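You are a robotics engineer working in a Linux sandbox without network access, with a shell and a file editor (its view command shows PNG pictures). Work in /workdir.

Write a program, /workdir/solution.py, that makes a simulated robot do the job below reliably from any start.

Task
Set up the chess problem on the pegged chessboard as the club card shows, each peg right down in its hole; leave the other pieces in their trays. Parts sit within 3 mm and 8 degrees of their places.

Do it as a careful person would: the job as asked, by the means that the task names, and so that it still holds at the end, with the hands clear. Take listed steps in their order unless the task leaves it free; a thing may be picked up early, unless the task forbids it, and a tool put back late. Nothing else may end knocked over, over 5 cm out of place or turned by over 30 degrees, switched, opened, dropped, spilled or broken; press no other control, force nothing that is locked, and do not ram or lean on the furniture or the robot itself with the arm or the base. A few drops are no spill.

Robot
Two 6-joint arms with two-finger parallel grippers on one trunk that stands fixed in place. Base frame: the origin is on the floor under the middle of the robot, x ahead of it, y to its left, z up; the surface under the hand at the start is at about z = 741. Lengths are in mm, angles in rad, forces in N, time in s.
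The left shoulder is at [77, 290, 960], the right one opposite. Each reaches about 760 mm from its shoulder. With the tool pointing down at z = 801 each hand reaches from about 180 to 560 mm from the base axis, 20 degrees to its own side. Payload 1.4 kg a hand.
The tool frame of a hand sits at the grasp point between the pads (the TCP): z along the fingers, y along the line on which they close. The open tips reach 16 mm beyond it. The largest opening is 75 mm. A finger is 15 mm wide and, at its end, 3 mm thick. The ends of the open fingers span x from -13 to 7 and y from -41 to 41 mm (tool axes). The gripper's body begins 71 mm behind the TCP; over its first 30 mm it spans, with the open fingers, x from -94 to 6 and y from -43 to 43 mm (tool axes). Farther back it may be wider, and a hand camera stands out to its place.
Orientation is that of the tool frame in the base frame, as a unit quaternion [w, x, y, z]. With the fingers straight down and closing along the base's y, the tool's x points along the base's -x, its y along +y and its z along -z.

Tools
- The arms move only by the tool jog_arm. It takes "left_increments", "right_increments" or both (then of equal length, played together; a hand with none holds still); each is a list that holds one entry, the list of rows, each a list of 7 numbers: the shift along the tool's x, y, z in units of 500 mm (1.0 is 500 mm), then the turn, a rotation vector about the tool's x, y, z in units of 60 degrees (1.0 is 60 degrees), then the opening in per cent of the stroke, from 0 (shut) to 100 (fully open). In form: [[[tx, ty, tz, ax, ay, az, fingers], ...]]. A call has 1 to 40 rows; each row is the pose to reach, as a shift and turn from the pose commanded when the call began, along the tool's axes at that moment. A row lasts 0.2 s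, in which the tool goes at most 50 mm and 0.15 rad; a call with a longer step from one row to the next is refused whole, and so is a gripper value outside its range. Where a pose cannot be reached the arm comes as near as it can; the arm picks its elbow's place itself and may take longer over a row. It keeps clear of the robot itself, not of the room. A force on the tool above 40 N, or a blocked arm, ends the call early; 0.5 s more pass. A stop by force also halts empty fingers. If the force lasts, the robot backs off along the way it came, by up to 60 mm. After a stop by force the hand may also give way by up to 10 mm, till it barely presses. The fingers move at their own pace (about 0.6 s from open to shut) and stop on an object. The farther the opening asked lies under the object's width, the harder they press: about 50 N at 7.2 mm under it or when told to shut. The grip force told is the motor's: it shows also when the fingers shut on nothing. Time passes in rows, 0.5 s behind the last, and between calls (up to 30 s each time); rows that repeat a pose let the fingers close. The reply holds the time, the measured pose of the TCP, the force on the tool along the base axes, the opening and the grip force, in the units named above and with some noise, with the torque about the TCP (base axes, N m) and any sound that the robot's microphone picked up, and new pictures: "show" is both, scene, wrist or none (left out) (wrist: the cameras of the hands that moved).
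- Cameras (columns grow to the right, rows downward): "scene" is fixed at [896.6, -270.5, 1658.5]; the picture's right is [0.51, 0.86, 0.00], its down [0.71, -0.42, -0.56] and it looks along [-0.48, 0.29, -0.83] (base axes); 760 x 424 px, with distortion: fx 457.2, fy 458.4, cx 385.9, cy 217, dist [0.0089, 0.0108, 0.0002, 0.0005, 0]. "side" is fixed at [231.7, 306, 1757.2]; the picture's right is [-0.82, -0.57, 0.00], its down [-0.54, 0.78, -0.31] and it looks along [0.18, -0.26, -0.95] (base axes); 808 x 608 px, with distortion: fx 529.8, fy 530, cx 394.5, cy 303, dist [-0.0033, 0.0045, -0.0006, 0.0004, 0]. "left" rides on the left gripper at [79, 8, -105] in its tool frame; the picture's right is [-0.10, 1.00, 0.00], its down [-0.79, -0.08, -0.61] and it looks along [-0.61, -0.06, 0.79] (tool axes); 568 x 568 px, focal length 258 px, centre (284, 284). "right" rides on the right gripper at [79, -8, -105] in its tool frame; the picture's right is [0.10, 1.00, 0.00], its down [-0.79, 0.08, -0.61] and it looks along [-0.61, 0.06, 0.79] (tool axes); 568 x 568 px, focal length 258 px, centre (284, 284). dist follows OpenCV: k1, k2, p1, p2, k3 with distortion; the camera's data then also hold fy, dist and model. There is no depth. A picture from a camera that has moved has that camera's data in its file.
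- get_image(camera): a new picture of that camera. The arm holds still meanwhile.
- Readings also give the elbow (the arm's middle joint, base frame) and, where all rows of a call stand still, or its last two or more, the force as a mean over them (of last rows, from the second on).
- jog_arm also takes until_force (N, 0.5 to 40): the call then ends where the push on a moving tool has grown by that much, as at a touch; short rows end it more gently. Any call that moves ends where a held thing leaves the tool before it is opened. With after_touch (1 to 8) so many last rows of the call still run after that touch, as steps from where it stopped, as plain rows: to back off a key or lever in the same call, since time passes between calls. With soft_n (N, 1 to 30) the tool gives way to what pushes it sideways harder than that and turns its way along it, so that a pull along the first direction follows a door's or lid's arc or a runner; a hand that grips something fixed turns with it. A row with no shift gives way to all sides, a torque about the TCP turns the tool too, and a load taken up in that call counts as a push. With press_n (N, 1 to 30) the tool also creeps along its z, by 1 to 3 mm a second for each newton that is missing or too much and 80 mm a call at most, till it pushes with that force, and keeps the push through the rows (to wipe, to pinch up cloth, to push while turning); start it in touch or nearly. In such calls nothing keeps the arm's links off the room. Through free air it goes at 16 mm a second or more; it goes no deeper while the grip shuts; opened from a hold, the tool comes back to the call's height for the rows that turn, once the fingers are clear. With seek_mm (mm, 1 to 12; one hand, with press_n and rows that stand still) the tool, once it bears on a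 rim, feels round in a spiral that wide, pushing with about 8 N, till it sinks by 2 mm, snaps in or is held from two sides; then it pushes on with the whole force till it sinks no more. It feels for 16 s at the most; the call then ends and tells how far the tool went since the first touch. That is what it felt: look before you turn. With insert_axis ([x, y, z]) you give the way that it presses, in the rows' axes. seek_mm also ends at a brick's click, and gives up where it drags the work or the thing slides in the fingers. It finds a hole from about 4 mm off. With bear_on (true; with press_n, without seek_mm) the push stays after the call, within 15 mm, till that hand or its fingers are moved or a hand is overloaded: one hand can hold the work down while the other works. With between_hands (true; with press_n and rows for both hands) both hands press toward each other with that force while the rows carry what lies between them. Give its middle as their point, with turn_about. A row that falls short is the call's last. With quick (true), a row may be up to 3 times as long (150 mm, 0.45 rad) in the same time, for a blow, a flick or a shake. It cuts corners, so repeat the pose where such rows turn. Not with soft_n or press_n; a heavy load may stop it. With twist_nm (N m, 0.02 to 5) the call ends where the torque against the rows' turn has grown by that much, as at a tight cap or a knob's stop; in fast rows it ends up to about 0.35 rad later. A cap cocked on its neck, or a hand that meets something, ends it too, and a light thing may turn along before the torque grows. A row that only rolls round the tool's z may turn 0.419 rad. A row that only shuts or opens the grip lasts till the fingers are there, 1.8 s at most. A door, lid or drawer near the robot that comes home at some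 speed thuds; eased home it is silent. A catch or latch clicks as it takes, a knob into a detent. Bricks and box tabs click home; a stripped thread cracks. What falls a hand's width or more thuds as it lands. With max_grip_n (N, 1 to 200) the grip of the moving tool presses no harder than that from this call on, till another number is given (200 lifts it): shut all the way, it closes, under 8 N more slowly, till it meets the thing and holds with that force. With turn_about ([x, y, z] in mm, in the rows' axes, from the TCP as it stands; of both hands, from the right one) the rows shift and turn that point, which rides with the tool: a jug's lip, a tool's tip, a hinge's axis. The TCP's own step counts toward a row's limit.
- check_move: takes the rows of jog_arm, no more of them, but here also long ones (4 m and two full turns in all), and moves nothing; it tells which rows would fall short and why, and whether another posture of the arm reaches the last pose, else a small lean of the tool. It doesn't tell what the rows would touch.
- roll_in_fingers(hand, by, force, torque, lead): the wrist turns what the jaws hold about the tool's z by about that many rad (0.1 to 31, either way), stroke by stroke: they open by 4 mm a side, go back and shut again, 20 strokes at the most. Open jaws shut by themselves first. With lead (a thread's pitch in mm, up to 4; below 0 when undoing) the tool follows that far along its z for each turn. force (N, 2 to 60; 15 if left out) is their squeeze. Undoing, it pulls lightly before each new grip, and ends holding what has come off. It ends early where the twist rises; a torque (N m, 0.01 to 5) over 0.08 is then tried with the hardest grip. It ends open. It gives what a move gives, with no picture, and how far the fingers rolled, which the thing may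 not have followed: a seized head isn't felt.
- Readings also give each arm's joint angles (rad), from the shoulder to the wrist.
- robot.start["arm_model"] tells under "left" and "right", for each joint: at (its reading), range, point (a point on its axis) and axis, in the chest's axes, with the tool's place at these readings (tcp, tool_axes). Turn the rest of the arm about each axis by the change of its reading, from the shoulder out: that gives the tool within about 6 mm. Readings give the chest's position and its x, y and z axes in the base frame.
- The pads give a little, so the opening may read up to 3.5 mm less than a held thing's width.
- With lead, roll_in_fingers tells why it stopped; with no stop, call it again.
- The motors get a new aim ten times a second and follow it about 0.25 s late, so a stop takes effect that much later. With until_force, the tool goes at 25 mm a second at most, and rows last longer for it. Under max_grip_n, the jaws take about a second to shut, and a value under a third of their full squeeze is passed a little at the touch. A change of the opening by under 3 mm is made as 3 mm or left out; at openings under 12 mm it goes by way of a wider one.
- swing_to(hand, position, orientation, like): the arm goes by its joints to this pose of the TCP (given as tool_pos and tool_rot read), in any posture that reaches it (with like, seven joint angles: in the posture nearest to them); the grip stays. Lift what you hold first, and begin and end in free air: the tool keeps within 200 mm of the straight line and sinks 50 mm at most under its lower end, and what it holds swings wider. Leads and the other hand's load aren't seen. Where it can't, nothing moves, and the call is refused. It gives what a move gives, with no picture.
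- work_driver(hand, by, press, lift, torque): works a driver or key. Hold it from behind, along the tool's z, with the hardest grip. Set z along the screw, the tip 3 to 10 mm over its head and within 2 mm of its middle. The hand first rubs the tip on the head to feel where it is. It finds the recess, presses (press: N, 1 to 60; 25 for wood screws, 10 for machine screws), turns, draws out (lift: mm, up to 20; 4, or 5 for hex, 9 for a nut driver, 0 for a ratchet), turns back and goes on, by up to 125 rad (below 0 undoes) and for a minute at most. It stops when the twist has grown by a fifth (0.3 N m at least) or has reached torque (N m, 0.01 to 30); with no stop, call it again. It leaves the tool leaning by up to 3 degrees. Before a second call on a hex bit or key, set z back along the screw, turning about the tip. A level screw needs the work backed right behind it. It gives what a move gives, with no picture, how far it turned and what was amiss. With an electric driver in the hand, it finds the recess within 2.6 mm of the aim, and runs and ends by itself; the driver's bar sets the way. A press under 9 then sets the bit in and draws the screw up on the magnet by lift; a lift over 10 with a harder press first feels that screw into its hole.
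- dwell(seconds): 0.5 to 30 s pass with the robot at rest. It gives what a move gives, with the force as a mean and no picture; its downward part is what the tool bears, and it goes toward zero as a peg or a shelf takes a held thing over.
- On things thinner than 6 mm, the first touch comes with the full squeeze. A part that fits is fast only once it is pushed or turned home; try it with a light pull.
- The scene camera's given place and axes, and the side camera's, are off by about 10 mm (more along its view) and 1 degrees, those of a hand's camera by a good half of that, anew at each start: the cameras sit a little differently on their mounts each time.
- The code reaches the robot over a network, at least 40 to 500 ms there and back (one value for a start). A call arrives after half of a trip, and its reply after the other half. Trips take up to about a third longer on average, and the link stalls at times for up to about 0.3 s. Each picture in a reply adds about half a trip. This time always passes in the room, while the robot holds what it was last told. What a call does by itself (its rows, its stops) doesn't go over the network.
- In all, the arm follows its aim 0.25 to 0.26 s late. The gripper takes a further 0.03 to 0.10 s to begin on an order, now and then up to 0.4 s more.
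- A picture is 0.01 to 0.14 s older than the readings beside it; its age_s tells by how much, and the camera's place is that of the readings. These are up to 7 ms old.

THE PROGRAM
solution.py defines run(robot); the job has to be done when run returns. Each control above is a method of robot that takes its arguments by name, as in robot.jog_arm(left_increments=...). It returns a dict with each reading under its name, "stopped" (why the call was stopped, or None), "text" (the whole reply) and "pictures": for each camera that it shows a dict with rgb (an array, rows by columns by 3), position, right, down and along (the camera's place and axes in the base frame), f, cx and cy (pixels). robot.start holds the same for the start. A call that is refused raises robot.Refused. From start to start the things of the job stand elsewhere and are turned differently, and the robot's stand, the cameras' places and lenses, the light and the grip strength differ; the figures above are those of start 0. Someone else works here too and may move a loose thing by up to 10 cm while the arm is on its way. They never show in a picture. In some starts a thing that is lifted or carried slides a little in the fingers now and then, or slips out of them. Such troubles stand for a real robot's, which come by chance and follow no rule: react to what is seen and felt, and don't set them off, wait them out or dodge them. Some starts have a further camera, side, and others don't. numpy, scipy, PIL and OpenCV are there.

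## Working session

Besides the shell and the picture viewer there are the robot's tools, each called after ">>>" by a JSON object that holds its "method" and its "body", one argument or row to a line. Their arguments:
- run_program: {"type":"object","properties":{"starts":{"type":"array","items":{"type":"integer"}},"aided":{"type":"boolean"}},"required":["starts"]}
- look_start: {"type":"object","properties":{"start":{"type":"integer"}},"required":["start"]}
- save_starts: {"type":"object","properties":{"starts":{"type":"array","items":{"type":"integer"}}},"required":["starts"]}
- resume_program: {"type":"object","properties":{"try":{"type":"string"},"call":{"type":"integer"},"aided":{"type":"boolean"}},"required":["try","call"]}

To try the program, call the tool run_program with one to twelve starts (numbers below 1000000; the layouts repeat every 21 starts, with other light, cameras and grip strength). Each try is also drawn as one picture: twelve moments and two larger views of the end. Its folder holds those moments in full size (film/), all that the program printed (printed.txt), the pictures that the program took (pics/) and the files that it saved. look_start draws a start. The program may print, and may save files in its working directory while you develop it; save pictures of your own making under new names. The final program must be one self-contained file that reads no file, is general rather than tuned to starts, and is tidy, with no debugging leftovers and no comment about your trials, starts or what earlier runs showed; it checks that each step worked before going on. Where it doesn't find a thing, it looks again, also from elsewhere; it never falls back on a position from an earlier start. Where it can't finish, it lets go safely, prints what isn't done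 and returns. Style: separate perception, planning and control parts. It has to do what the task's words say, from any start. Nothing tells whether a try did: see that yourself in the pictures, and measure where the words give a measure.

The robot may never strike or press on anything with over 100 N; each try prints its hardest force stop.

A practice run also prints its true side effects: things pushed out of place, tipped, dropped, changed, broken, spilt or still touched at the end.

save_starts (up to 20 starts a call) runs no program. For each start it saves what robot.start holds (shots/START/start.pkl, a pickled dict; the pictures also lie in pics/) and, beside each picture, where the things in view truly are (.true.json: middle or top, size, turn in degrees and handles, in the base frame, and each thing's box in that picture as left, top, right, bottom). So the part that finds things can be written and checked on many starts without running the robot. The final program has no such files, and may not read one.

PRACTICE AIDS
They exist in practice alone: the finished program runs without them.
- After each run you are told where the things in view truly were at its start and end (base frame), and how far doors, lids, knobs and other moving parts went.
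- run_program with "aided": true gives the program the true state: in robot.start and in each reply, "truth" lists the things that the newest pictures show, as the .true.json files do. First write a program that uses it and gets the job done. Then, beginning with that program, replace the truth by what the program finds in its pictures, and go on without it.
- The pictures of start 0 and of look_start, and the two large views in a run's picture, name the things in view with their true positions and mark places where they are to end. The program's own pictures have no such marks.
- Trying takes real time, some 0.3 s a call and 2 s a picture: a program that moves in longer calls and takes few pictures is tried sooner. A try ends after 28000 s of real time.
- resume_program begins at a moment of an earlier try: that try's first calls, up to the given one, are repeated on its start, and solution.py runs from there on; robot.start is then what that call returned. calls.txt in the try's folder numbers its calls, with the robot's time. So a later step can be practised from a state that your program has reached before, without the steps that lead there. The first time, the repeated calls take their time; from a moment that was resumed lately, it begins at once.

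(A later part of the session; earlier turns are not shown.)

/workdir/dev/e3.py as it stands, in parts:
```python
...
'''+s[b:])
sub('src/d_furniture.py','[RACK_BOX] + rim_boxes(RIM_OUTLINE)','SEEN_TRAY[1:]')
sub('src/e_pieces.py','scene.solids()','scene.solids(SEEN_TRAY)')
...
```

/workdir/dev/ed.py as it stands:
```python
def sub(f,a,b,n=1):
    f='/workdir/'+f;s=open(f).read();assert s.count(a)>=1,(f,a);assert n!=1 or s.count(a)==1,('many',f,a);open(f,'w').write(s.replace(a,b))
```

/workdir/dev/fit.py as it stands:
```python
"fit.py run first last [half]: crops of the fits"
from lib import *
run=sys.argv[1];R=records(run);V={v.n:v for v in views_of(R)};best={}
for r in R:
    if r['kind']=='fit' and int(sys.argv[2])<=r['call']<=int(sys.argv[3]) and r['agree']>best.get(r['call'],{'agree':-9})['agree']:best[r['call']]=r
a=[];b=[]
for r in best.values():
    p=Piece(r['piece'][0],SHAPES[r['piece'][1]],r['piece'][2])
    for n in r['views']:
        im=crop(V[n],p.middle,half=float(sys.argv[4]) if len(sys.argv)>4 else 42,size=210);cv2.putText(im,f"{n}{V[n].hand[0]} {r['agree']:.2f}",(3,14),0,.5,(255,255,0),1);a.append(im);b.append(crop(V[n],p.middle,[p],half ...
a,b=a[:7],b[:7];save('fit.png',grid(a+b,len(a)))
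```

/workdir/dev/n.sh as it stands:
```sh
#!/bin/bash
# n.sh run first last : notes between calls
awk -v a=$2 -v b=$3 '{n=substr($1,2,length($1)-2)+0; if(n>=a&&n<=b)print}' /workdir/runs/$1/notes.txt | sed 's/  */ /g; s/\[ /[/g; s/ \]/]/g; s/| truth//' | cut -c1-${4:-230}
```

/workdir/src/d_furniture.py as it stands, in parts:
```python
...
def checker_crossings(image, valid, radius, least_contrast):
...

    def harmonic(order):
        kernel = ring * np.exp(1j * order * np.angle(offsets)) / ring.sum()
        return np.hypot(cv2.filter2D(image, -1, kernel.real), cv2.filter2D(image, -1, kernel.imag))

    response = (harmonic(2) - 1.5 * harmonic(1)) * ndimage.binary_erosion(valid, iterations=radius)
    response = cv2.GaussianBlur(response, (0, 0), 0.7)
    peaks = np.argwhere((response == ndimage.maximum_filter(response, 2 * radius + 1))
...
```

```bash
cd /workdir/dev; python - <<'E'
from ed import sub
sub('src/d_furniture.py','''    def harmonic(order):
        kernel = ring * np.exp(1j * order * np.angle(offsets)) / ring.sum()
        return np.hypot(cv2.filter2D(image, -1, kernel.real), cv2.filter2D(image, -1, kernel.imag))

    response = (harmonic(2) - 1.5 * harmonic(1)) * ndimage.binary_erosion(valid, iterations=radius)
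''','''    def harmonic(values, order):
        kernel = ring * np.exp(1j * order * np.angle(offsets)) / ring.sum()
        return np.hypot(cv2.filter2D(values, -1, kernel.real), cv2.filter2D(values, -1, kernel.imag))

    variation = np.sqrt(np.maximum(harmonic(image**2, 0) - harmonic(image, 0)**2, 0))
    response = (3 * harmonic(image, 2) - 1.4 * variation) * ndimage.binary_erosion(valid, iterations=radius)
''')
E
ls ../shots | tr '\n' ' '; ./n.sh 026_start13 380 900 200 | grep -v "  aim\| aim " | head -70
```

```text
0 1 10 11 12 13 14 15 16 17 18 19 2 20 21 22 23 24 25 26 27 28 29 3 30 31 32 33 34 35 36 37 38 39 4 5 6 7 8 9 [385] PLAN S white knight [526.5 152.3 753.4] tilt 97 head -169  d[0.4 -0.2 0.4] tilt 97 @385 risk 2.2 left s 0.0 open 0 [546.3 162.9 778.4] tilt 24 head -64 roll -0 skew -74 pad [2.3 0.9 23.1] to [-2
[397] ADVANCE h6 7 surprises 0 cpu 263
[405] LOSE examine white knight [526.5 152.4 753.4] tilt 97 head -169  d[12.8 9.7 0.4] tilt 97 @405
[405] found white knight [513.5 142.7 753.5] tilt 97 head -155  d[-0.2 -0.1 0.5] tilt 97 @405
[405] ADVANCE h6 8 surprises 0 cpu 265
[413] PLAN S white knight [513.7 142.7 753.4] tilt 97 head -155  d[-0. -0. 0.4] tilt 97 @413 risk 3.1 left s 35 open 0 [513.3 123.3 770.4] tilt 8 head -125 roll 0 skew -30 pad [9.4 -16.2 17.2] to [-6.
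[425] ADVANCE h6 9 surprises 0 cpu 304
[433] LOSE examine white knight [513.7 142.7 753.4] tilt 97 head -155  d[5.6 -8.7 0.4] tilt 97 @433
[433] found white knight [508.3 151.4 753.4] tilt 97 head -169  d[0.2 0.1 0.4] tilt 97 @433
[433] ADVANCE h6 10 surprises 0 cpu 306
[441] PLAN S white knight [508.2 151.4 753.5] tilt 98 head -169  d[0.2 0.1 0.5] tilt 97 @441 risk 2.6 left s 0.0 open 0 [527.9 162.3 778.6] tilt 24 head -64 roll -0 skew -73 pad [2.2 0.9 23.] to [-14.
[455] ADVANCE h6 11 surprises 0 cpu 346
[463] LOSE examine white knight [508.2 151.4 753.5] tilt 98 head -169  d[8.7 7.7 0.5] tilt 97 @463
[463] found white knight [500.1 144. 753.7] tilt 97 head -164  d[0.6 0.3 0.7] tilt 97 @463
[463] ADVANCE d5 0 surprises 0 cpu 348
[471] PLAN T white queen [677.1 192.3 753.8] tilt 91 head -112  d[0.2 1.5 -1.2] tilt 92 @471 risk 4.8 left s 30.08253967598615 open 75 [670.4 194.9 765.1] tilt 44 head -22 roll 0 skew -89 pad [2.6 0. 
[488] held 0.71/0.73 open 58.9 pivot [2.4 0. 15.6] gamma -177 out -57 dtip [0.2 0. 1.8] tilt 92  d[2.4 -0.5 -1.4] tilt 92 @488
[494] laid white queen [349.4 47.4 750.8] tilt 92 head -120  d[1.4 -0. 0.8] tilt 92 @494
[494] ADVANCE d5 1 surprises 0 cpu 373
[498] PLAN H white queen [347.3 46.2 750.6] tilt 92 head -121  d[-0.7 -1.2 0.6] tilt 92 @498 risk 1.6 left s 53.5 open 34 [333.7 23.2 761.] tilt -32 head -121 roll -0 skew -0 pad [-3.3 0. 11.4] to [58
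[510] held 0.77/0.78 open 14.8 pivot [-3.6 -0.3 13.4] gamma 60 out 2 dtip [-0.5 -2.2 2.3] tilt 92  d[1. 0.8 -2.4] tilt 92 @510
[512] held 0.72/0.74 open 14.8 pivot [-3. -0.2 11.6] gamma 61 out 2 dtip [1. 0.3 -2.6] tilt 1 tip [1.1 6.7 34.8]  d[0.2 0.4 -0.1] tilt 0 @512
[516] held 0.70/0.71 open 14.8 pivot [-2.5 -0.1 11.4] gamma 59 out 2 dtip [-0. -0.1 0.9] tilt 2 tip [-0.5 -2.7 16.5]  d[-0.3 -0. -0.4] tilt 2 @516
[517] over [574.5 -30.3 822.2] tilt 58 head -70 roll 2
[524] held 0.73/0.73 open 14.8 pivot [-3. -0.1 11.3] gamma 60 out 2 dtip [-0.4 0.1 -0.4] tilt 1 tip [-2.8 -1.7 0.1]  d[-0.1 0.5 0.2] tilt 0 @524
[531] held 0.72/0.71 open 14.8 pivot [-3. -0.1 11.4] gamma 60 out 2 dtip [0.1 -0.2 0.] tilt 1 tip [-1.2 -0. 1.2]  d[-0.2 0. 0.3] tilt 0 @531
[535] held 0.73/0.71 open 14.8 pivot [-3. -0.1 11.3] gamma 59 out 2 dtip [-0.1 0.1 0.] tilt 1 tip [0.1 -0.4 3.]  d[-0.1 0.7 0.1] tilt 0 @535
[540] held 0.74/0.74 open 14.8 pivot [-2.9 -0.1 11.3] gamma 60 out 2 dtip [0.2 0. -0.1] tilt 1 tip [-0.6 0.7 -6.5]  d[0.4 0.7 0.6] tilt 0 @540
[543] held 0.68/0.68 open 14.8 pivot [-3. -0.1 11.] gamma 59 out 2 dtip [0.2 -0.3 -0.7] tilt 1 tip [-0.5 0.5 -10.]  d[0.5 0.7 0.1] tilt 1 @543
[547] seated 0.67 white queen [580.1 -41. 783.1] tilt 0 head 0  d[0.8 0.6 0.1] tilt 0 @547
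[547] ADVANCE g2 0 surprises 0 cpu 391
[556] PLAN T white pawn [447.9 266.2 754.6] tilt 100 head -178  d[-0.3 -0.5 0.6] tilt 100 @556 risk 4.7 left s 33 open 30 [433.1 265.7 766.6] tilt 20 head 2 roll 0 skew 0 pad [3.2 0. 13.9] to [330.4 -
[568] held 0.63/0.68 open 10.8 pivot [1.8 -0.6 14.5] gamma -68 out -1 dtip [0.4 -0.2 7.1] tilt 88  d[1.6 -0.1 -2.7] tilt 99 @568
[574] laid white pawn [331.3 -88.9 750.] tilt 94 head 121  d[-4.2 -6.2 1.] tilt 100 @574
[574] ADVANCE g2 1 surprises 0 cpu 417
[579] LOSE examine white pawn [331.3 -88.9 750.] tilt 94 head 121  d[-4.2 -6.2 1.] tilt 100 @579
[579] found white pawn [335.6 -83.8 749.5] tilt 100 head 125  d[0. -1.1 0.5] tilt 100 @579
[579] ADVANCE g2 2 surprises 0 cpu 419
[583] PLAN H white pawn [335.5 -83.8 749.6] tilt 99 head 125  d[-0.1 -1.1 0.6] tilt 100 @583 risk 2.1 right s 33 open 30 [325.5 -69.6 760.3] tilt -35 head 125 roll 0 skew -0 pad [-4. -0. 12.9] to [478
[595] held 0.77/0.77 open 10.9 pivot [-4.8 0.3 12.5] gamma 63 out -1 dtip [-1.1 0.6 0.3] tilt 98  d[0.3 -1.8 -0.9] tilt 99 @595
[597] held 0.73/0.73 open 10.9 pivot [-4.8 0.2 12.5] gamma 63 out -0 dtip [0.2 -0.3 -0.2] tilt 13 tip [-5.3 3.5 31.6]  d[1.4 -0.2 -0.3] tilt 14 @597
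[601] held 0.72/0.73 open 10.9 pivot [-4.7 0.5 12.7] gamma 66 out 1 dtip [0.7 -0.1 -1.3] tilt 15 tip [0.9 -0.1 18.2]  d[0.8 0.2 0.2] tilt 13 @601
[602] over [473.8 -116.9 805.2] tilt 50 head -10 roll 1
[606] held 0.74/0.76 open 10.9 pivot [-4.5 0. 12.] gamma 64 out -0 dtip [-0.4 0.1 0.5] tilt 13 tip [0.7 -0.4 2.3]  d[0.1 -0.4 0.5] tilt 14 @606
[613] held 0.72/0.71 open 10.9 pivot [-4.3 -0. 11.9] gamma 63 out -0 dtip [0. -0.1 0.1] tilt 13 tip [0.1 -0.8 1.7]  d[0.2 0.2 -0.1] tilt 14 @613
[618] held 0.59/0.56/0.61/0.56/0.47/0.49 open 10.9 pivot [-4.7 0.1 13.9] gamma 71 out 0 dtip [1.5 -0.2 -2.4] tilt 21 tip [-2. 0. -4.9]  d[0.9 -0.3 -0.5] tilt 17 @618
[618] stand up
[628] held 0.66/0.67 open 11.4 pivot [-4.2 0.5 12.1] gamma 53 out 0 dtip [0.9 1.1 -2.3] tilt 2 tip [-0.8 -0.4 -5.3]  d[0.6 0.4 0.3] tilt 3 @628
[631] held 0.67/0.70 open 11.4 pivot [-4.1 0.1 11.6] gamma 49 out -1 dtip [-0.7 -0.4 0.5] tilt 3 tip [-0. -0.1 -10.]  d[0.3 -0.5 -0.4] tilt 2 @631
[635] seated 0.77 white pawn [478.2 -117.2 772.7] tilt 0 head 0  d[1. 0.3 0.7] tilt 0 @635
[635] ADVANCE g1 0 surprises 0 cpu 437
[644] PLAN T white king [448.3 178.8 754.9] tilt 92 head 142  d[0.2 -0.5 0.9] tilt 92 @644 risk 3.8 left s 41 open 31 [440.8 184.7 767.5] tilt 24 head -38 roll -0 skew -0 pad [2.4 0. 12.9] to [330.4 -
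[656] held 0.52/0.61/0.59/0.49/0.56/0.43 open 13.8 pivot [-4.7 0. 9.] gamma -50 out 0 dtip [-0.4 -0.3 7.2] tilt 74  d[4.1 -2.2 4.8] tilt 92 @656
[663] laid white king [331.3 -91.5 755.3] tilt 79 head 120  d[1.4 -3.4 6.3] tilt 93 @663
[663] ADVANCE g1 1 surprises 0 cpu 459
[668] ADVANCE g1 2 surprises 0 cpu 460
[751] SETBACK the white king isn't found
[751] ADVANCE g1 7 surprises 0 cpu 485
[833] SETBACK the white king isn't found
[834] STOCK 0
[856] locate l inspect True [-2.6 5.4 -2.2 0.8 0.3 0.1]
[858] locate l inspect True [-4.5 5.8 0.1 -0. -0.7 0.5]
[865] locate r inspect True [0.1 6.2 0.7 0.5 0. 0.3]
[869] inspected 0.73/0.76/0.73/0.78/0.66/0.73
[886] found white rook [511. 315. 771.1] tilt 1 head 8  d[-0.6 0.5 0.1] tilt 0 @886
[886] found white bishop [581. 315. 774.3] tilt 0 head 109  d[-0.7 0.5 0.3] tilt 0 @886
[886] found white knight [500. 144.5 753.8] tilt 98 head -164  d[0.4 0.3 0.8] tilt 97 @886
```

>>> {"method": "save_starts", "body": {
  "starts": [500,501,502,503,504,505,506,507,508,509,510,511,512,513,514,515,516,517,518,519]
}}

```text
shots/500: start.pkl, pics/000_scene.true.json, pics/000_right.true.json, pics/000_left.true.json, pics/000_side.true.json
shots/501: start.pkl, pics/000_scene.true.json, pics/000_right.true.json, pics/000_left.true.json, pics/000_side.true.json
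shots/502: start.pkl, pics/000_scene.true.json, pics/000_right.true.json, pics/000_left.true.json, pics/000_side.true.json
shots/503: start.pkl, pics/000_scene.true.json, pics/000_right.true.json, pics/000_left.true.json, pics/000_side.true.json
shots/504: start.pkl, pics/000_scene.true.json, pics/000_right.true.json, pics/000_left.true.json, pics/000_side.true.json
shots/505: start.pkl, pics/000_scene.true.json, pics/000_right.true.json, pics/000_left.true.json, pics/000_side.true.json
shots/506: start.pkl, pics/000_scene.true.json, pics/000_right.true.json, pics/000_left.true.json, pics/000_side.true.json
shots/507: start.pkl, pics/000_scene.true.json, pics/000_right.true.json, pics/000_left.true.json, pics/000_side.true.json
shots/508: start.pkl, pics/000_scene.true.json, pics/000_right.true.json, pics/000_left.true.json, pics/000_side.true.json
shots/509: start.pkl, pics/000_scene.true.json, pics/000_right.true.json, pics/000_left.true.json, pics/000_side.true.json
shots/510: start.pkl, pics/000_scene.true.json, pics/000_right.true.json, pics/000_left.true.json, pics/000_side.true.json
shots/511: start.pkl, pics/000_scene.true.json, pics/000_right.true.json, pics/000_left.true.json, pics/000_side.true.json
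shots/512: start.pkl, pics/000_scene.true.json, pics/000_right.true.json, pics/000_left.true.json, pics/000_side.true.json
shots/513: start.pkl, pics/000_scene.true.json, pics/000_right.true.json, pics/000_left.true.json, pics/000_side.true.json
shots/514: start.pkl, pics/000_scene.true.json, pics/000_right.true.json, pics/000_left.true.json, pics/000_side.true.json
shots/515: start.pkl, pics/000_scene.true.json, pics/000_right.true.json, pics/000_left.true.json, pics/000_side.true.json
shots/516: start.pkl, pics/000_scene.true.json, pics/000_right.true.json, pics/000_left.true.json, pics/000_side.true.json
shots/517: start.pkl, pics/000_scene.true.json, pics/000_right.true.json, pics/000_left.true.json, pics/000_side.true.json
shots/518: start.pkl, pics/000_scene.true.json, pics/000_right.true.json, pics/000_left.true.json, pics/000_side.true.json
shots/519: start.pkl, pics/000_scene.true.json, pics/000_right.true.json, pics/000_left.true.json, pics/000_side.true.json
```

```bash
cd /workdir; cat src/g_scene.py; cd dev; ./n.sh 026_start13 280 384 330 | grep -v " aim \|ADVANCE" | head -30;  ./n.sh 026_start13 886 1100 200 | grep -v " aim \| held" | head -30
```

```text
# ======================================================================================
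# Perception: all that is known of the table.
# ======================================================================================

class Eye:
    """A hand's camera: turns its pictures into views and learns where the hand truly is."""

    def __init__(self, hand, picture, reading):
        self.hand, self.errors = hand, ArmErrors(hand)
        self.mount = self.given_mount = inverse(reading) @ self._given_pose(picture)

    @staticmethod
    def _given_pose(picture):
        axes = np.array([picture[name] for name in ("right", "down", "along")]).T
        return pose(rotation(turn_of(axes)), picture["position"])

    def view(self, picture, opening):
        reading = self._given_pose(picture) @ inverse(self.given_mount)
        return View(picture, self.hand, reading, opening, self.errors.true_pose(reading), self.mount)

    def locate(self, view, landmarks):
        """Corrects the view's pose by landmarks and learns from it; tells if that worked."""
        found = register(view, landmarks, self.errors.doubt(view.reading))
        if found is not None:
            self.errors.learn(view.reading, *found)
        return found is not None

    def locate_afresh(self, view, board):
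        """The same by a search for the board, however far off the view's pose is."""
        seen = Board.search(view)
        if seen is not None:
            view.tool = board.frame @ inverse(seen) @ view.tool
        return seen is not None and self.locate(view, [board])


class Scene:
    def __init__(self):
        self.problem = {}  # For each square of the card, its piece's colour and kind.
        self.forget()

    def forget(self):
        self.board, self.trays, self.pieces = None, [], []
        self.lost = []  # Pieces that are no longer where they were last seen.
        self.failed_poses = []  # Tool poses at which something went wrong.

    def marks(self):
        """Points of board and trays by which a camera finds its place."""
        return np.vstack([landmark.marks for landmark in [self.board] + self.trays])

    def landmarks_near(self, point):
        """The two nearest of board and trays."""
        landmarks = self.trays + [self.board] * (self.board is not None)
        return sorted(landmarks, key=lambda landmark: norm(level(landmark.frame[:3, 3] - point)))[:2]

    def solids(self, of_tray):
        """The frames of board and trays, each with the boxes that it is made of."""
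        boards = [(self.board.frame, [BOARD_BOX])] if self.board else []
        return boards + [(tray.frame, of_tray) for tray in self.trays]

    def ground_gap(self, points, stretch=1.0):
        """How far points lie from the table, the board and the trays; below zero inside them.
        Heights count by a stretch more than level distances."""
        gap = stretch * (points[..., 2] - TABLE)
        for frame, boxes in self.solids(SOLID_TRAY):
            local = into(frame, points)
            near = (np.abs(local[..., 0]) < 190) & (np.abs(local[..., 1]) < 205) & (local[..., 2] < 100)
            (x, y, z), least = local[near].T.copy(), gap[near]
            for low, high in boxes if len(least) else ():
                beyond = np.array([np.maximum(low[0] - x, x - high[0]), np.maximum(low[1] - y, y - high[1]),
                                   stretch * (z - high[2])])
                least = np.minimum(least, np.sqrt(np.sum(np.maximum(beyond, 0)**2, 0)) + np.minimum(beyond.max(0), 0))
            gap[near] = least
        return gap

    def hides(self, eye, points):
        """Which points lie behind or in the board or a tray."""
        hidden = np.zeros(len(points), bool)
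        for frame, boxes in self.solids(SEEN_TRAY):
            local = into(frame, points)
            if len(points) and np.abs(local[0]).max() < 230:
                low, high = np.swapaxes(boxes, 0, 1)[:, :, None]
                hidden |= behind_box(into(frame, eye), local, low + 0.4, high - 0.4).any(0)
        return hidden

    def is_seated(self, piece):
        return any(piece.sits_in(self.board.hole(square)) for square in SQUARES)

    def lose(self, piece):
        if piece in self.pieces:
            self.pieces.remove(piece)
        self.lost.append(piece)

    def refit_tray(self, views, tray):
        """Measures a tray anew and takes the pieces in it to have gone with it; tells if it was seen."""
        seen = Tray(tray.frame)
        if not views or seen.fit(views) < 0.45:
            return False
        for piece in self.pieces + self.lost:
            if tray.gap(piece.middle) < 0:
                piece.frame = seen.frame @ inverse(tray.frame) @ piece.frame
        tray.frame = seen.frame
        return True

    def sighted(self, views, piece, height=PEG_LENGTH):
        """A resting piece as the views show it, and the share of its outline that lies on edges."""
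        return Tracker(self, views, piece).follow(piece, piece.at(height), np.eye(3), Tracker.AT_REST)

    def lose_vanished(self, views, spot):
        """Gives up the loose pieces round a spot whose places the views show empty; tells if any."""
        vanished = []
        for piece in self.pieces:
            if norm(piece.middle - spot) < 190 and not self.is_seated(piece):
                votes = []
                for view in views:
                    core = piece.at(np.linspace(14, piece.shape.length - 8, 10))
                    core = core[view.shows(core) & ~self.hides(view.eye, core - 2 * UP)]
                    votes.extend(sample(evidence_in(view, self)[piece.colour], view.project(core)))
                if len(votes) > 6 and np.mean(votes) < -0.45 and self.sighted(views, piece)[1] < 0.42:
                    vanished.append(piece)
        for piece in vanished:
            self.lose(piece)
        return bool(vanished)

    def refit(self, views, piece):
        """Measures a piece and its kind anew, or gives it up if it isn't there."""
        study = Study(self, views, piece.colour, [other for other in self.pieces if other is not piece])
        seen = study.identify(piece, 1.12)
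        if seen is None:
            self.lose(piece)
        else:
            vars(piece).update(vars(seen))

    def check_seat(self, views, piece, hole):
        """Tells if a piece sits right down in a hole; if not, it is given up."""
        home = standing_in(piece, hole)
        seen, agreement = Tracker(self, views, home).follow(home, hole, np.eye(3), Tracker.IN_HOLE)
        if agreement < Tracker.GOOD_FIT or not seen.sits_in(hole):
            self.lose(piece)
            return False
        piece.frame = standing_in(seen, hole).frame
        return True

    def search(self, views, spots, afresh=False):
        """Searches some spots of the table for the lost pieces or, afresh, for any."""
        for colour in COLOURS:
            shapes = [shape for shape in SHAPES.values()
                      if afresh or any(piece.name == (colour, shape.kind) for piece in self.lost)]
            for piece in Study(self, views, colour, self.pieces).search(spots, shapes) if shapes else ():
                former = [lost for lost in self.lost if lost.name == piece.name]
                if former:
                    self.lost.remove(min(former, key=lambda lost: norm(lost.middle - piece.middle)))
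                if former or afresh:
                    self.pieces.append(piece)
[281] held 0.64/0.68 open 10.8 pivot [-4. 0.2 10.3] gamma 32 out -0 dtip [-3.2 0.3 4.4] tilt 0 tip [6.1 -0.3 1.5]  d[5.8 0.7 -2.8] tilt 3 @281
[285] held 0.57/0.63/0.55/0.59/0.40/0.57 open 10.8 pivot [-1.5 0. 6.2] gamma 32 out -0 dtip [2.7 -0. -4.2] tilt 1 tip [-0.1 -0.4 -3.8]  d[1.7 0.6 -0.2] tilt 3 @285
[289] held 0.65/0.68 open 10.8 pivot [-2.2 -0.2 6.8] gamma 35 out -1 dtip [0.5 -0.4 -0.2] tilt 3 tip [-0.9 -0.1 -10.3]  d[1.7 0.6 -0.7] tilt 3 @289
[293] seated 0.70 black pawn [626.6 -138.7 772.7] tilt 0 head 0  d[0.7 1.1 0.7] tilt 0 @293
[303] PLAN S white knight [543.7 142.7 753.4] tilt 97 head -160  d[0.8 -0.5 0.4] tilt 97 @303 risk 2.6 left s 35 open 0 [536. 123.7 770.8] tilt 16 head -25 roll -0 skew -45 pad [13.1 13.1 15.6] to [-5.2 14.1 0.]
[321] LOSE examine white knight [543.5 143. 753.4] tilt 97 head -160  d[0.3 -7.5 0.4] tilt 97 @321
[321] found white knight [544.5 151.1 752.9] tilt 98 head -168  d[1.3 0.6 -0.1] tilt 97 @321
[329] PLAN S white knight [544.6 151. 753.] tilt 97 head -167  d[1.3 0.5 -0.] tilt 97 @329 risk 2.2 left s 0.0 open 0 [562.9 164.2 777.7] tilt 32 head -62 roll 0 skew -73 pad [3.5 1. 23.5] to [-22.5 -5. -0.]
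[348] LOSE examine white knight [544.6 151.1 753.] tilt 97 head -167  d[15.7 9.5 -0.] tilt 98 @348
[348] found white knight [530.5 141.8 753.4] tilt 97 head -156  d[1.6 0.2 0.4] tilt 98 @348
[356] PLAN S white knight [530.5 141.7 753.5] tilt 97 head -156  d[1.6 0.1 0.5] tilt 98 @356 risk 2.0 left s 35 open 0 [525.9 122.8 771.] tilt 16 head -51 roll 0 skew -73 pad [19.2 5.2 14.] to [-6. 13.8 0.]
[377] LOSE examine white knight [530.5 141.8 753.5] tilt 97 head -157  d[4.4 -10.7 0.5] tilt 97 @377
[377] found white knight [526.5 152.4 753.3] tilt 98 head -169  d[0.5 -0.1 0.3] tilt 97 @377
[886] found white rook [511. 315. 771.1] tilt 1 head 8  d[-0.6 0.5 0.1] tilt 0 @886
[886] found white bishop [581. 315. 774.3] tilt 0 head 109  d[-0.7 0.5 0.3] tilt 0 @886
[886] found white knight [500. 144.5 753.8] tilt 98 head -164  d[0.4 0.3 0.8] tilt 97 @886
[903] found black knight [582.3 -446. 770.6] tilt 1 head 7  d[-0.1 -0.2 -1.4] tilt 0 @903
[903] found black queen [512.4 -386.2 776.7] tilt 0 head -2  d[0.4 -0.6 -1.3] tilt 0 @903
[903] ADVANCE h6 0 surprises 0 cpu 529
[912] PLAN T white knight [500. 144.2 753.7] tilt 97 head -164  d[0.7 0.3 0.7] tilt 97 @912 risk 6.4 left s 24.4 open 61 [498.7 148.8 765.6] tilt 32 head -74 roll -0 skew -83 pad [2.2 0. 12.6] to [330
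[928] locate l lay True [-1.2 -5.8 -1. -0. -0.1 0.4]
[932] laid white knight [328.3 -91.3 765.] tilt 99 head -90  d[46.6 19.5 17.] tilt 97 @932
[932] ADVANCE h6 1 surprises 0 cpu 549
[935] locate r examine True [2.6 -5.1 0.1 -0.3 -0.1 0.2]
[937] LOSE examine white knight [328.3 -91.3 765.] tilt 99 head -90  d[46.6 19.5 17.] tilt 97 @937
[937] found white knight [281.7 -112.1 748.4] tilt 98 head -47  d[-0.1 -1.3 0.4] tilt 97 @937
[937] ADVANCE h6 2 surprises 0 cpu 551
[941] PLAN H white knight [281.9 -112.1 748.2] tilt 97 head -47  d[0.1 -1.3 0.2] tilt 97 @941 risk 3.5 right s 35 open 37 [291.6 -122.5 761.1] tilt -33 head -47 roll -0 skew -0 pad [-4.5 0. 13.9] to [
[961] over [582.3 -170.3 809.7] tilt 57 head 8 roll 9
[981] locate r set False [0. 0. 0. 0. 0. 0.]
[985] locate r set False [0. 0. 0. 0. 0. 0.]
[990] seated 0.76 white knight [593.3 -163.6 777.4] tilt 0 head 0  d[1.2 0. 0.4] tilt 0 @990
[990] ADVANCE g1 0 surprises 0 cpu 568
[1056] found white king [342.1 -82.3 750.6] tilt 93 head 125  d[0.3 -1.7 1.6] tilt 93 @1056
[1056] ADVANCE g1 1 surprises 0 cpu 590
[1060] PLAN H white king [342.4 -81.8 749.7] tilt 93 head 125  d[0.6 -1.2 0.7] tilt 93 @1060 risk 1.8 right s 54 open 32 [329.1 -62.9 761.6] tilt -33 head 125 roll 0 skew -0 pad [-4.1 0. 12.9] to [449
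[1078] over [439.1 -114.4 827.6] tilt 57 head 13 roll -1
[1100] seated 0.77 white king [449. -112.9 787.5] tilt 0 head 0  d[0.7 -0.5 0.5] tilt 0 @1100
```

```bash
cd /workdir/dev; ./n.sh 026_start16 20 640 190 | grep -v " aim \|ADVANCE\|locate" | head -75
```

```text
[23] card 63 False 1.16
[26] card 63 False 1.16
[29] card 63 False 1.16
[32] card 63 False 1.16
[35] card 64 True 1.32
[51] found white king [411. 477.4 754.1] tilt 93 head 67  d[-0.8 0.5 -0.9] tilt 93 @51
[51] found white bishop [546.8 451.8 774.7] tilt 0 head -167  d[-0.1 0.2 -0.3] tilt 0 @51
[51] found white rook [476.9 447.8 770.8] tilt 0 head -81  d[-0. 0.6 -0.2] tilt 0 @51
[51] found white pawn [441. 374.7 765.6] tilt 1 head -42  d[-0.3 -0.3 -0.4] tilt 0 @51
[51] found white knight [611.2 362.5 753.1] tilt 99 head -62  d[-0.2 0.6 -0.9] tilt 97 @51
[51] found white queen [527.5 283.3 754.6] tilt 91 head 167  d[-0.3 -0.1 -0.4] tilt 92 @51
[68] found black knight [589.2 -307.2 770.7] tilt 1 head 24  d[0.3 -0.5 -2.3] tilt 0 @68
[68] found black pawn [440.7 -339.7 765.] tilt 1 head -78  d[0.7 -0.6 -1.] tilt 0 @68
[68] found black queen [516. -251.4 777.] tilt 0 head -18  d[0.2 -0.5 -1.] tilt 0 @68
[68] found black pawn [573.5 -429.6 748.6] tilt 99 head -88  d[0.3 -0.9 -0.4] tilt 100 @68
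[68] found black rook [474.1 -147.6 755.] tilt 92 head -3  d[-0.4 -0.7 -0.] tilt 92 @68
[68] found black king [540.8 -148.2 753.8] tilt 93 head -180  d[-0.7 -0.4 -1.2] tilt 93 @68
[76] PLAN T black rook [474.2 -147.5 755.] tilt 92 head -3  d[-0.4 -0.7 -0.] tilt 92 @76 risk 4.7 right s 4.0 open 18 [447.5 -146.1 768.9] tilt 16 head -3 roll -0 skew 0 pad [-4.1 0. 14.8] t
[97] laid black rook [355.4 149.1 749.5] tilt 93 head 90  d[-4.8 -1.5 -0.5] tilt 92 @97
[105] PLAN T black king [540.8 -148.3 754.3] tilt 93 head -180  d[-0.7 -0.4 -0.7] tilt 93 @105 risk 4.9 right s 34.5 open 75 [540.8 -150.2 765.8] tilt 16 head 90 roll -0 skew 87 pad [1.3 0. 
[118] held 0.78/0.79 open 67.9 pivot [-1.2 0.1 11.] gamma -93 out 57 dtip [-2.8 0.1 0.9] tilt 90  d[-0.7 0.7 -1.] tilt 91 @118
[124] laid black king [358.6 9.5 751.8] tilt 87 head 150  d[-1.7 -2. 1.8] tilt 93 @124
[129] PLAN H black king [359.8 10.4 749.5] tilt 93 head 150  d[-0.5 -1.2 -0.5] tilt 93 @129 risk 1.9 right s 54 open 32 [340.6 21.3 761.7] tilt -29 head 150 roll 0 skew -0 pad [-4. 0. 12.9] 
[142] held 0.75/0.76 open 13.9 pivot [-4.9 0.1 13.2] gamma 63 out 0 dtip [-1.1 -0.1 0.8] tilt 92  d[-0.4 -1.4 -0.7] tilt 93 @142
[144] held 0.75/0.75 open 13.9 pivot [-5.3 0.2 13.6] gamma 63 out 0 dtip [-0.7 -0. 1.1] tilt 3 tip [2.9 -1.9 34.5]  d[2.5 2. -1.] tilt 4 @144
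[148] held 0.76/0.76 open 13.9 pivot [-4.8 0.1 12.4] gamma 64 out 0 dtip [1. -0.2 -2.2] tilt 5 tip [-0.9 -2.5 15.1]  d[0.3 0.8 -0.5] tilt 4 @148
[149] over [679.7 -24.9 825.5] tilt 59 head 24 roll -0
[152] held 0.76/0.76 open 13.9 pivot [-4.9 0.1 12.5] gamma 64 out 0 dtip [0. 0.1 0.] tilt 5 tip [-0.1 0.4 3.]  d[0.2 0.7 -0.6] tilt 5 @152
[159] held 0.70/0.71 open 13.9 pivot [-5.3 0.2 14.] gamma 72 out 1 dtip [2.4 -0.2 -5.4] tilt 11 tip [-1.1 -0.7 -7.4]  d[0.4 1.2 -0.5] tilt 11 @159
[159] stand up
[166] held 0.74/0.77 open 14.6 pivot [-4.6 0.1 12.] gamma 57 out 0 dtip [-0.4 -1.1 -0.] tilt 3 tip [-0.3 -0.5 -8.8]  d[-0.2 1. -0.4] tilt 4 @166
[170] held 0.77/0.77 open 14.6 pivot [-4.5 0.1 11.9] gamma 57 out 0 dtip [0.4 -0.4 -0.6] tilt 3 tip [-0.3 -0.5 -8.9]  d[-0.2 1. -0.4] tilt 4 @170
[174] seated 0.75 black king [689.2 -20.3 787.5] tilt 0 head 0  d[-0.2 0.8 -0.5] tilt 0 @174
[184] PLAN H black pawn [440.7 -339.5 765.6] tilt 0 head 27  d[0.7 -0.6 -0.4] tilt 0 @184 risk 1.3 right s 33 open 30 [436.5 -340.4 782.4] tilt 40 head 12 roll -0 skew 0 pad [-1.1 0. 5.4] to
[198] held 0.75/0.76 open 10.8 pivot [-2.3 0.2 5.8] gamma 42 out 1 dtip [-0.5 -0.2 -0.3] tilt 2  d[4.1 -0.2 -0.4] tilt 1 @198
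[200] held 0.71/0.75 open 10.8 pivot [-2.2 0.4 5.3] gamma 38 out 0 dtip [-1.4 0.3 0.8] tilt 7 tip [-1.1 2.5 31.4]  d[2.5 1.8 -0.1] tilt 10 @200
[204] held 0.76/0.79 open 10.8 pivot [-1.1 -0.1 3.5] gamma 38 out 0 dtip [0.8 -0.2 -1.6] tilt 8 tip [-1.2 -0.3 18.9]  d[0.1 0.8 -0.6] tilt 10 @204
[205] over [651.7 -24.3 802.9] tilt 46 head 23 roll -0
[212] held 0.72/0.70 open 10.8 pivot [-1.1 -0.2 3.8] gamma 38 out -0 dtip [0.3 -0. 0.2] tilt 7 tip [-0.3 -1.2 0.9]  d[0.2 0.2 -0.6] tilt 10 @212
[219] held 0.75/0.76 open 10.8 pivot [-0.9 -0.5 3.6] gamma 38 out -1 dtip [-0.1 0.1 -0.1] tilt 8 tip [-1. -1.3 -0.5]  d[0.5 0.8 0.] tilt 10 @219
[226] held 0.78/0.80 open 10.8 pivot [-0.7 -0.2 3.2] gamma 36 out -0 dtip [-0.5 -0. 0.1] tilt 9 tip [0.9 -0.2 3.4]  d[0.8 0.8 -0.2] tilt 10 @226
[231] held 0.78/0.78 open 10.8 pivot [-0.7 -0.1 3.3] gamma 36 out 0 dtip [0. -0. 0.] tilt 9 tip [0.5 -0.3 -4.9]  d[0.5 0.8 -0.5] tilt 10 @231
[231] stand up
[238] held 0.80/0.81 open 11.2 pivot [-1.2 0.1 3.6] gamma 43 out 1 dtip [-0.6 -0.4 0.4] tilt 3 tip [0.7 -0.1 -6.7]  d[0.6 1.2 -0.] tilt 4 @238
[241] held 0.80/0.80 open 11.2 pivot [-1.3 0.1 3.7] gamma 43 out 1 dtip [-0.1 -0.2 0.1] tilt 2 tip [0.5 -0.1 -9.1]  d[0.7 0.2 -0.4] tilt 4 @241
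[245] seated 0.73 black pawn [659.2 -20.8 772.7] tilt 0 head 0  d[-0.2 0.3 -0.3] tilt 0 @245
[301] found white knight [734.6 324.9 753.6] tilt 112 head 76  d[123.2 -37. -0.4] tilt 97 @301
[335] SETBACK the black rook isn't found
[369] found black knight [732.5 365.9 754.3] tilt 113 head 65  d[143.6 672.5 -18.7] tilt 0 @369
[419] SETBACK the black rook isn't found
[503] SETBACK the black rook isn't found
[508] PLAN T black pawn [573.4 -429.9 748.5] tilt 99 head -88  d[0.2 -1.2 -0.5] tilt 100 @508 risk 6.1 right s 4.0 open 18 [572.5 -405.1 761.8] tilt 17 head -88 roll -0 skew -0 pad [-5.7 -0.
[525] laid black pawn [359.1 9.5 749.9] tilt 100 head 120  d[-0.3 -2. -0.1] tilt 100 @525
[530] PLAN H black pawn [359.1 10.1 749.8] tilt 101 head 119  d[-0.2 -1.4 -0.2] tilt 100 @530 risk 3.1 right s 33 open 30 [351.3 23.8 760.6] tilt -29 head 119 roll 0 skew 0 pad [-4. 0. 12.9]
[542] held 0.80/0.80 open 10.8 pivot [-4.8 0.1 13.9] gamma 68 out -1 dtip [-1.5 0.6 3.1] tilt 97  d[-0.1 -0.8 -1.9] tilt 100 @542
[544] held 0.80/0.79 open 10.8 pivot [-4.6 0.2 14.1] gamma 69 out -0 dtip [0.3 -0.1 -0.2] tilt 17 tip [-0.1 -2.9 34.6]  d[1.8 1.7 -0.6] tilt 20 @544
[548] held 0.72/0.75 open 10.8 pivot [-4.5 0.2 13.6] gamma 57 out -1 dtip [-3. 0.4 5.7] tilt 4 tip [6.7 2.7 14.2]  d[4.3 1.9 -1.2] tilt 20 @548
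[549] over [646.7 5.8 801.6] tilt 52 head 11 roll -1
[556] held 0.67/0.69 open 10.8 pivot [-4.4 0.2 13.5] gamma 58 out -1 dtip [0.4 -0. -0.5] tilt 5 tip [-0.5 0.7 1.8]  d[4.4 1.1 -0.6] tilt 20 @556
[559] held 0.67/0.68 open 10.8 pivot [-4.3 0.2 13.4] gamma 57 out -1 dtip [-0. -0. 0.] tilt 5 tip [-0.4 0.7 1.8]  d[4.4 1.2 -0.6] tilt 20 @559
[566] held 0.60/0.66/0.66/0.52/0.66/0.43 open 10.8 pivot [-3.6 -0.2 12.1] gamma 77 out -1 dtip [5.1 -0.8 -11.7] tilt 22 tip [-7.5 -0.4 0.2]  d[-0.8 0.1 -0.6] tilt 24 @566
[566] ENTER FAILED
[570] held 0.72/0.73 open 10.8 pivot [-3.8 0. 12.5] gamma 78 out -0 dtip [-0.1 0. -0.1] tilt 25 tip [-13. -3.5 1.3]  d[-0.6 0.5 0.2] tilt 26 @570
[573] held 0.74/0.75 open 10.8 pivot [-4.9 0.4 14.4] gamma 76 out 0 dtip [-1.4 0.2 2.8] tilt 22 tip [3.5 3. 37.5]  d[2.2 1.5 -0.3] tilt 25 @573
[577] held 0.70/0.72 open 10.8 pivot [-4.4 0.2 13.5] gamma 76 out -0 dtip [0.5 -0.1 -0.8] tilt 24 tip [-2. 0.2 13.7]  d[1.2 0.5 -0.3] tilt 27 @577
[578] over [657.1 8.4 802.8] tilt 52 head 7 roll -0
[581] held 0.69/0.70 open 10.8 pivot [-3.7 -0.1 12.8] gamma 79 out -0 dtip [1. -0.1 -2.4] tilt 27 tip [-3. -0.2 3.]  d[-0.8 0.1 -0.4] tilt 27 @581
[587] held 0.72/0.71 open 10.8 pivot [-3.8 -0. 12.8] gamma 78 out -0 dtip [-0.2 0. 0.4] tilt 26 tip [0.6 -0.5 1.6]  d[-0.4 0.8 -0.8] tilt 27 @587
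[593] held 0.72/0.74 open 10.8 pivot [-3.8 -0.2 12.5] gamma 82 out -1 dtip [0.4 -0. -2.5] tilt 30 tip [-0.2 -0.7 -1.1]  d[-0.1 0.7 -0.1] tilt 32 @593
[593] ENTER FAILED
[597] held 0.74/0.74 open 10.8 pivot [-3.9 -0. 12.6] gamma 82 out -0 dtip [-0.2 -0. 0.2] tilt 30 tip [-0.3 -0.9 1.3]  d[-0.2 0.5 0.3] tilt 32 @597
[604] held 0.74/0.73 open 10.8 pivot [-3.9 -0. 12.8] gamma 83 out -0 dtip [0.1 -0. -0.3] tilt 31 tip [0.2 -0.5 4.1]  d[-0.5 1. -0.1] tilt 32 @604
[610] held 0.69/0.69 open 10.8 pivot [-3.8 -0. 12.1] gamma 88 out -0 dtip [0.4 -0.1 -3.5] tilt 35 tip [-0.6 -0.6 -1.]  d[-1. 1.1 0.] tilt 38 @610
[610] ENTER FAILED
[614] held 0.70/0.71 open 10.8 pivot [-3.9 0.1 12.4] gamma 89 out -0 dtip [-0.1 -0. -0.2] tilt 37 tip [-2.9 -1.8 0.7]  d[-0.9 1. -0.5] tilt 39 @614
```

```bash
cd /workdir/dev; export OMP_NUM_THREADS=1 OPENBLAS_NUM_THREADS=1; python fit.py 026_start16 544 559 36;  ./n.sh 026_start16 640 1300 190 | grep -v " aim \|ADVANCE\|locate\| held" | head -75
```

```text
[648] over [656. 11.8 799.9] tilt 54 head -41 roll 0
[675] ENTER FAILED
[688] stand up
[704] seated 0.80 black pawn [658.6 9.2 772.7] tilt 0 head 0  d[0.3 0.3 -0.3] tilt 0 @704
[713] PLAN T white knight [611.3 362.9 752.9] tilt 98 head -62  d[-0.2 0.9 -1.1] tilt 97 @713 risk 6.1 left s 24.4 open 67 [609. 361.7 766.1] tilt 24 head 28 roll 0 skew -82 pad [3.1 -0. 13.
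[732] laid white knight [359.2 7.5 750.8] tilt 99 head 150  d[-1.1 -5. 1.8] tilt 97 @732
[736] PLAN H white knight [360.9 11.2 748.8] tilt 96 head 149  d[0.5 -1.4 -0.2] tilt 97 @736 risk 2.7 right s 35 open 37 [348.8 18.3 760.7] tilt -32 head 149 roll -0 skew -0 pad [-4.1 0. 12.
[757] over [621.3 -27.3 806.4] tilt 55 head 10 roll 12
[771] stand up
[788] seated 0.70 white knight [629.2 -21.4 777.4] tilt 0 head 0  d[0.8 0.8 -0.6] tilt 0 @788
[798] PLAN T white queen [527.6 283.5 754.6] tilt 92 head 167  d[-0.3 -0.1 -0.4] tilt 92 @798 risk 6.1 left s 26 open 20 [524.3 282.7 767.] tilt 43 head -20 roll 7 skew 0 pad [3.4 0. 13.9] t
[820] laid white queen [357. 9.3 750.4] tilt 92 head 120  d[-2.3 0.8 0.4] tilt 92 @820
[824] PLAN H white queen [358.9 7.7 750.] tilt 92 head 121  d[-0.5 -0.8 0.] tilt 92 @824 risk 1.8 right s 53.5 open 34 [346.1 29.2 761.2] tilt -24 head 121 roll 0 skew 0 pad [-3.3 0. 11.4] t
[827] SETBACK things round the white queen aren't where they were
[827] RECOVER 0.12/0.10 things round the white queen aren't where they were
[837] found white queen [328.2 59.1 749.9] tilt 92 head 122  d[-0.1 -1.4 -0.1] tilt 92 @837
[841] PLAN H white queen [328.4 59. 749.9] tilt 92 head 122  d[0.1 -1.5 -0.1] tilt 92 @841 risk 3.0 right s 53.5 open 34 [316.1 78.4 760.8] tilt -8 head 122 roll 0 skew 0 pad [-2. 0. 11.4] t
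[864] over [605.3 105.1 820.6] tilt 60 head 35 roll 1
[887] ENTER FAILED
[902] ENTER FAILED
[917] ENTER FAILED
[929] laid white queen [357.4 8.7 751.7] tilt 86 head 60  d[-1. -0.8 1.7] tilt 92 @929
[934] PLAN H white queen [357.7 8.6 750.3] tilt 90 head 60  d[-0.6 -0.9 0.3] tilt 92 @934 risk 1.7 left s 53.5 open 34 [369.9 30.1 761.9] tilt -22 head 60 roll -0 skew 0 pad [-3.3 -0. 11.4] 
[955] over [595. 106. 823.8] tilt 64 head -75 roll -2
[977] seated 0.66 white queen [597. 98. 783.1] tilt 0 head 0  d[-0.3 0.3 0.1] tilt 0 @977
[986] PLAN H white pawn [441.3 374.7 765.6] tilt 1 head -155  d[-0.3 -0.5 -0.4] tilt 0 @986 risk 1.0 left s 33 open 30 [438.5 374.1 783.7] tilt 17 head 12 roll 0 skew 0 pad [-1.2 0. 5.4] to 
[1005] over [504.2 8. 807.5] tilt 22 head -32 roll -0
[1024] seated 0.73 white pawn [508.7 6.4 772.7] tilt 0 head 0  d[0.3 -0.3 -0.3] tilt 0 @1024
[1033] PLAN H white king [411. 477.5 754.1] tilt 93 head 67  d[-0.8 0.5 -0.9] tilt 93 @1033 risk 2.5 left s 54 open 39 [418.8 495.8 766.5] tilt -17 head 82 roll 1 skew -15 pad [-3.5 -0. 12.9
[1033] SETBACK there is no free way for the left arm
[1033] RECOVER there is no free way for the left arm
[1041] PLAN H white king [411.1 477.7 754.3] tilt 93 head 67  d[-0.8 0.6 -0.7] tilt 93 @1041 risk 3.1 left s 54 open 39 [418.9 496. 766.6] tilt -17 head 82 roll 1 skew -15 pad [-3.5 -0. 12.9
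[1041] SETBACK there is no free way for the left arm
[1041] RECOVER there is no free way for the left arm
[1049] PLAN H white king [410.8 477.6 754.2] tilt 93 head 67  d[-0.9 0.6 -0.8] tilt 93 @1049 risk 3.7 left s 54 open 26 [418.5 495.9 766.6] tilt -17 head 67 roll -0 skew 0 pad [-3.5 -0. 12.9
[1073] over [478.6 7.6 823.1] tilt 65 head -62 roll -0
[1098] stand up
[1112] seated 0.72 white king [478.7 5.8 787.5] tilt 0 head 0  d[0.3 0.2 -0.5] tilt 0 @1112
[1114] STOCK 0
[1149] inspected 0.69/0.75/0.77/0.78/0.82/0.77/0.70
[1166] found white rook [478.4 447.3 770.8] tilt 0 head -82  d[-0. 0.6 -0.2] tilt 0 @1166
[1166] found white bishop [548.3 451.1 774.7] tilt 1 head -148  d[-0.1 0.2 -0.3] tilt 0 @1166
[1166] found black rook [359.7 148.7 750.1] tilt 92 head 90  d[-1.3 -1.6 0.1] tilt 92 @1166
[1183] found black knight [589.2 -307.6 770.8] tilt 1 head 31  d[0.3 -0.5 -2.2] tilt 0 @1183
[1183] found black queen [516.1 -251.6 776.9] tilt 0 head -31  d[0.2 -0.5 -1.1] tilt 0 @1183
[1188] PLAN H black rook [359.5 149. 750.1] tilt 92 head 90  d[-1.5 -1.2 0.1] tilt 92 @1188 risk 1.8 left s 40 open 34 [359.4 168.6 761.1] tilt -28 head 90 roll 0 skew 0 pad [-3.3 0. 11.4] t
[1206] over [685. 68.9 820.3] tilt 56 head -15 roll -0
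[1213] SETBACK the black rook isn't seen in the fingers
[1213] RECOVER 0.42/0.42/0.39/0.41/0.27/0.31 the black rook isn't seen in the fingers
[1221] laid black rook [359.8 7.6 750.7] tilt 93 head -119  d[-1.1 -0.7 0.7] tilt 92 @1221
[1225] PLAN H black rook [360.9 7.3 750.6] tilt 91 head -121  d[0.1 -1. 0.6] tilt 92 @1225 risk 1.9 left s 40 open 34 [350.7 -10.1 761.8] tilt -31 head -121 roll 0 skew 0 pad [-3.3 -0. 11.4]
[1243] over [682.7 73.6 811.3] tilt 53 head -42 roll 1
[1264] stand up
[1280] seated 0.76 black rook [688.2 68.9 775.9] tilt 0 head 0  d[-0.8 0.8 -0.1] tilt 0 @1280
[1298] inspected 0.68/0.77/0.73/0.75/0.78/0.79/0.76/0.70
```

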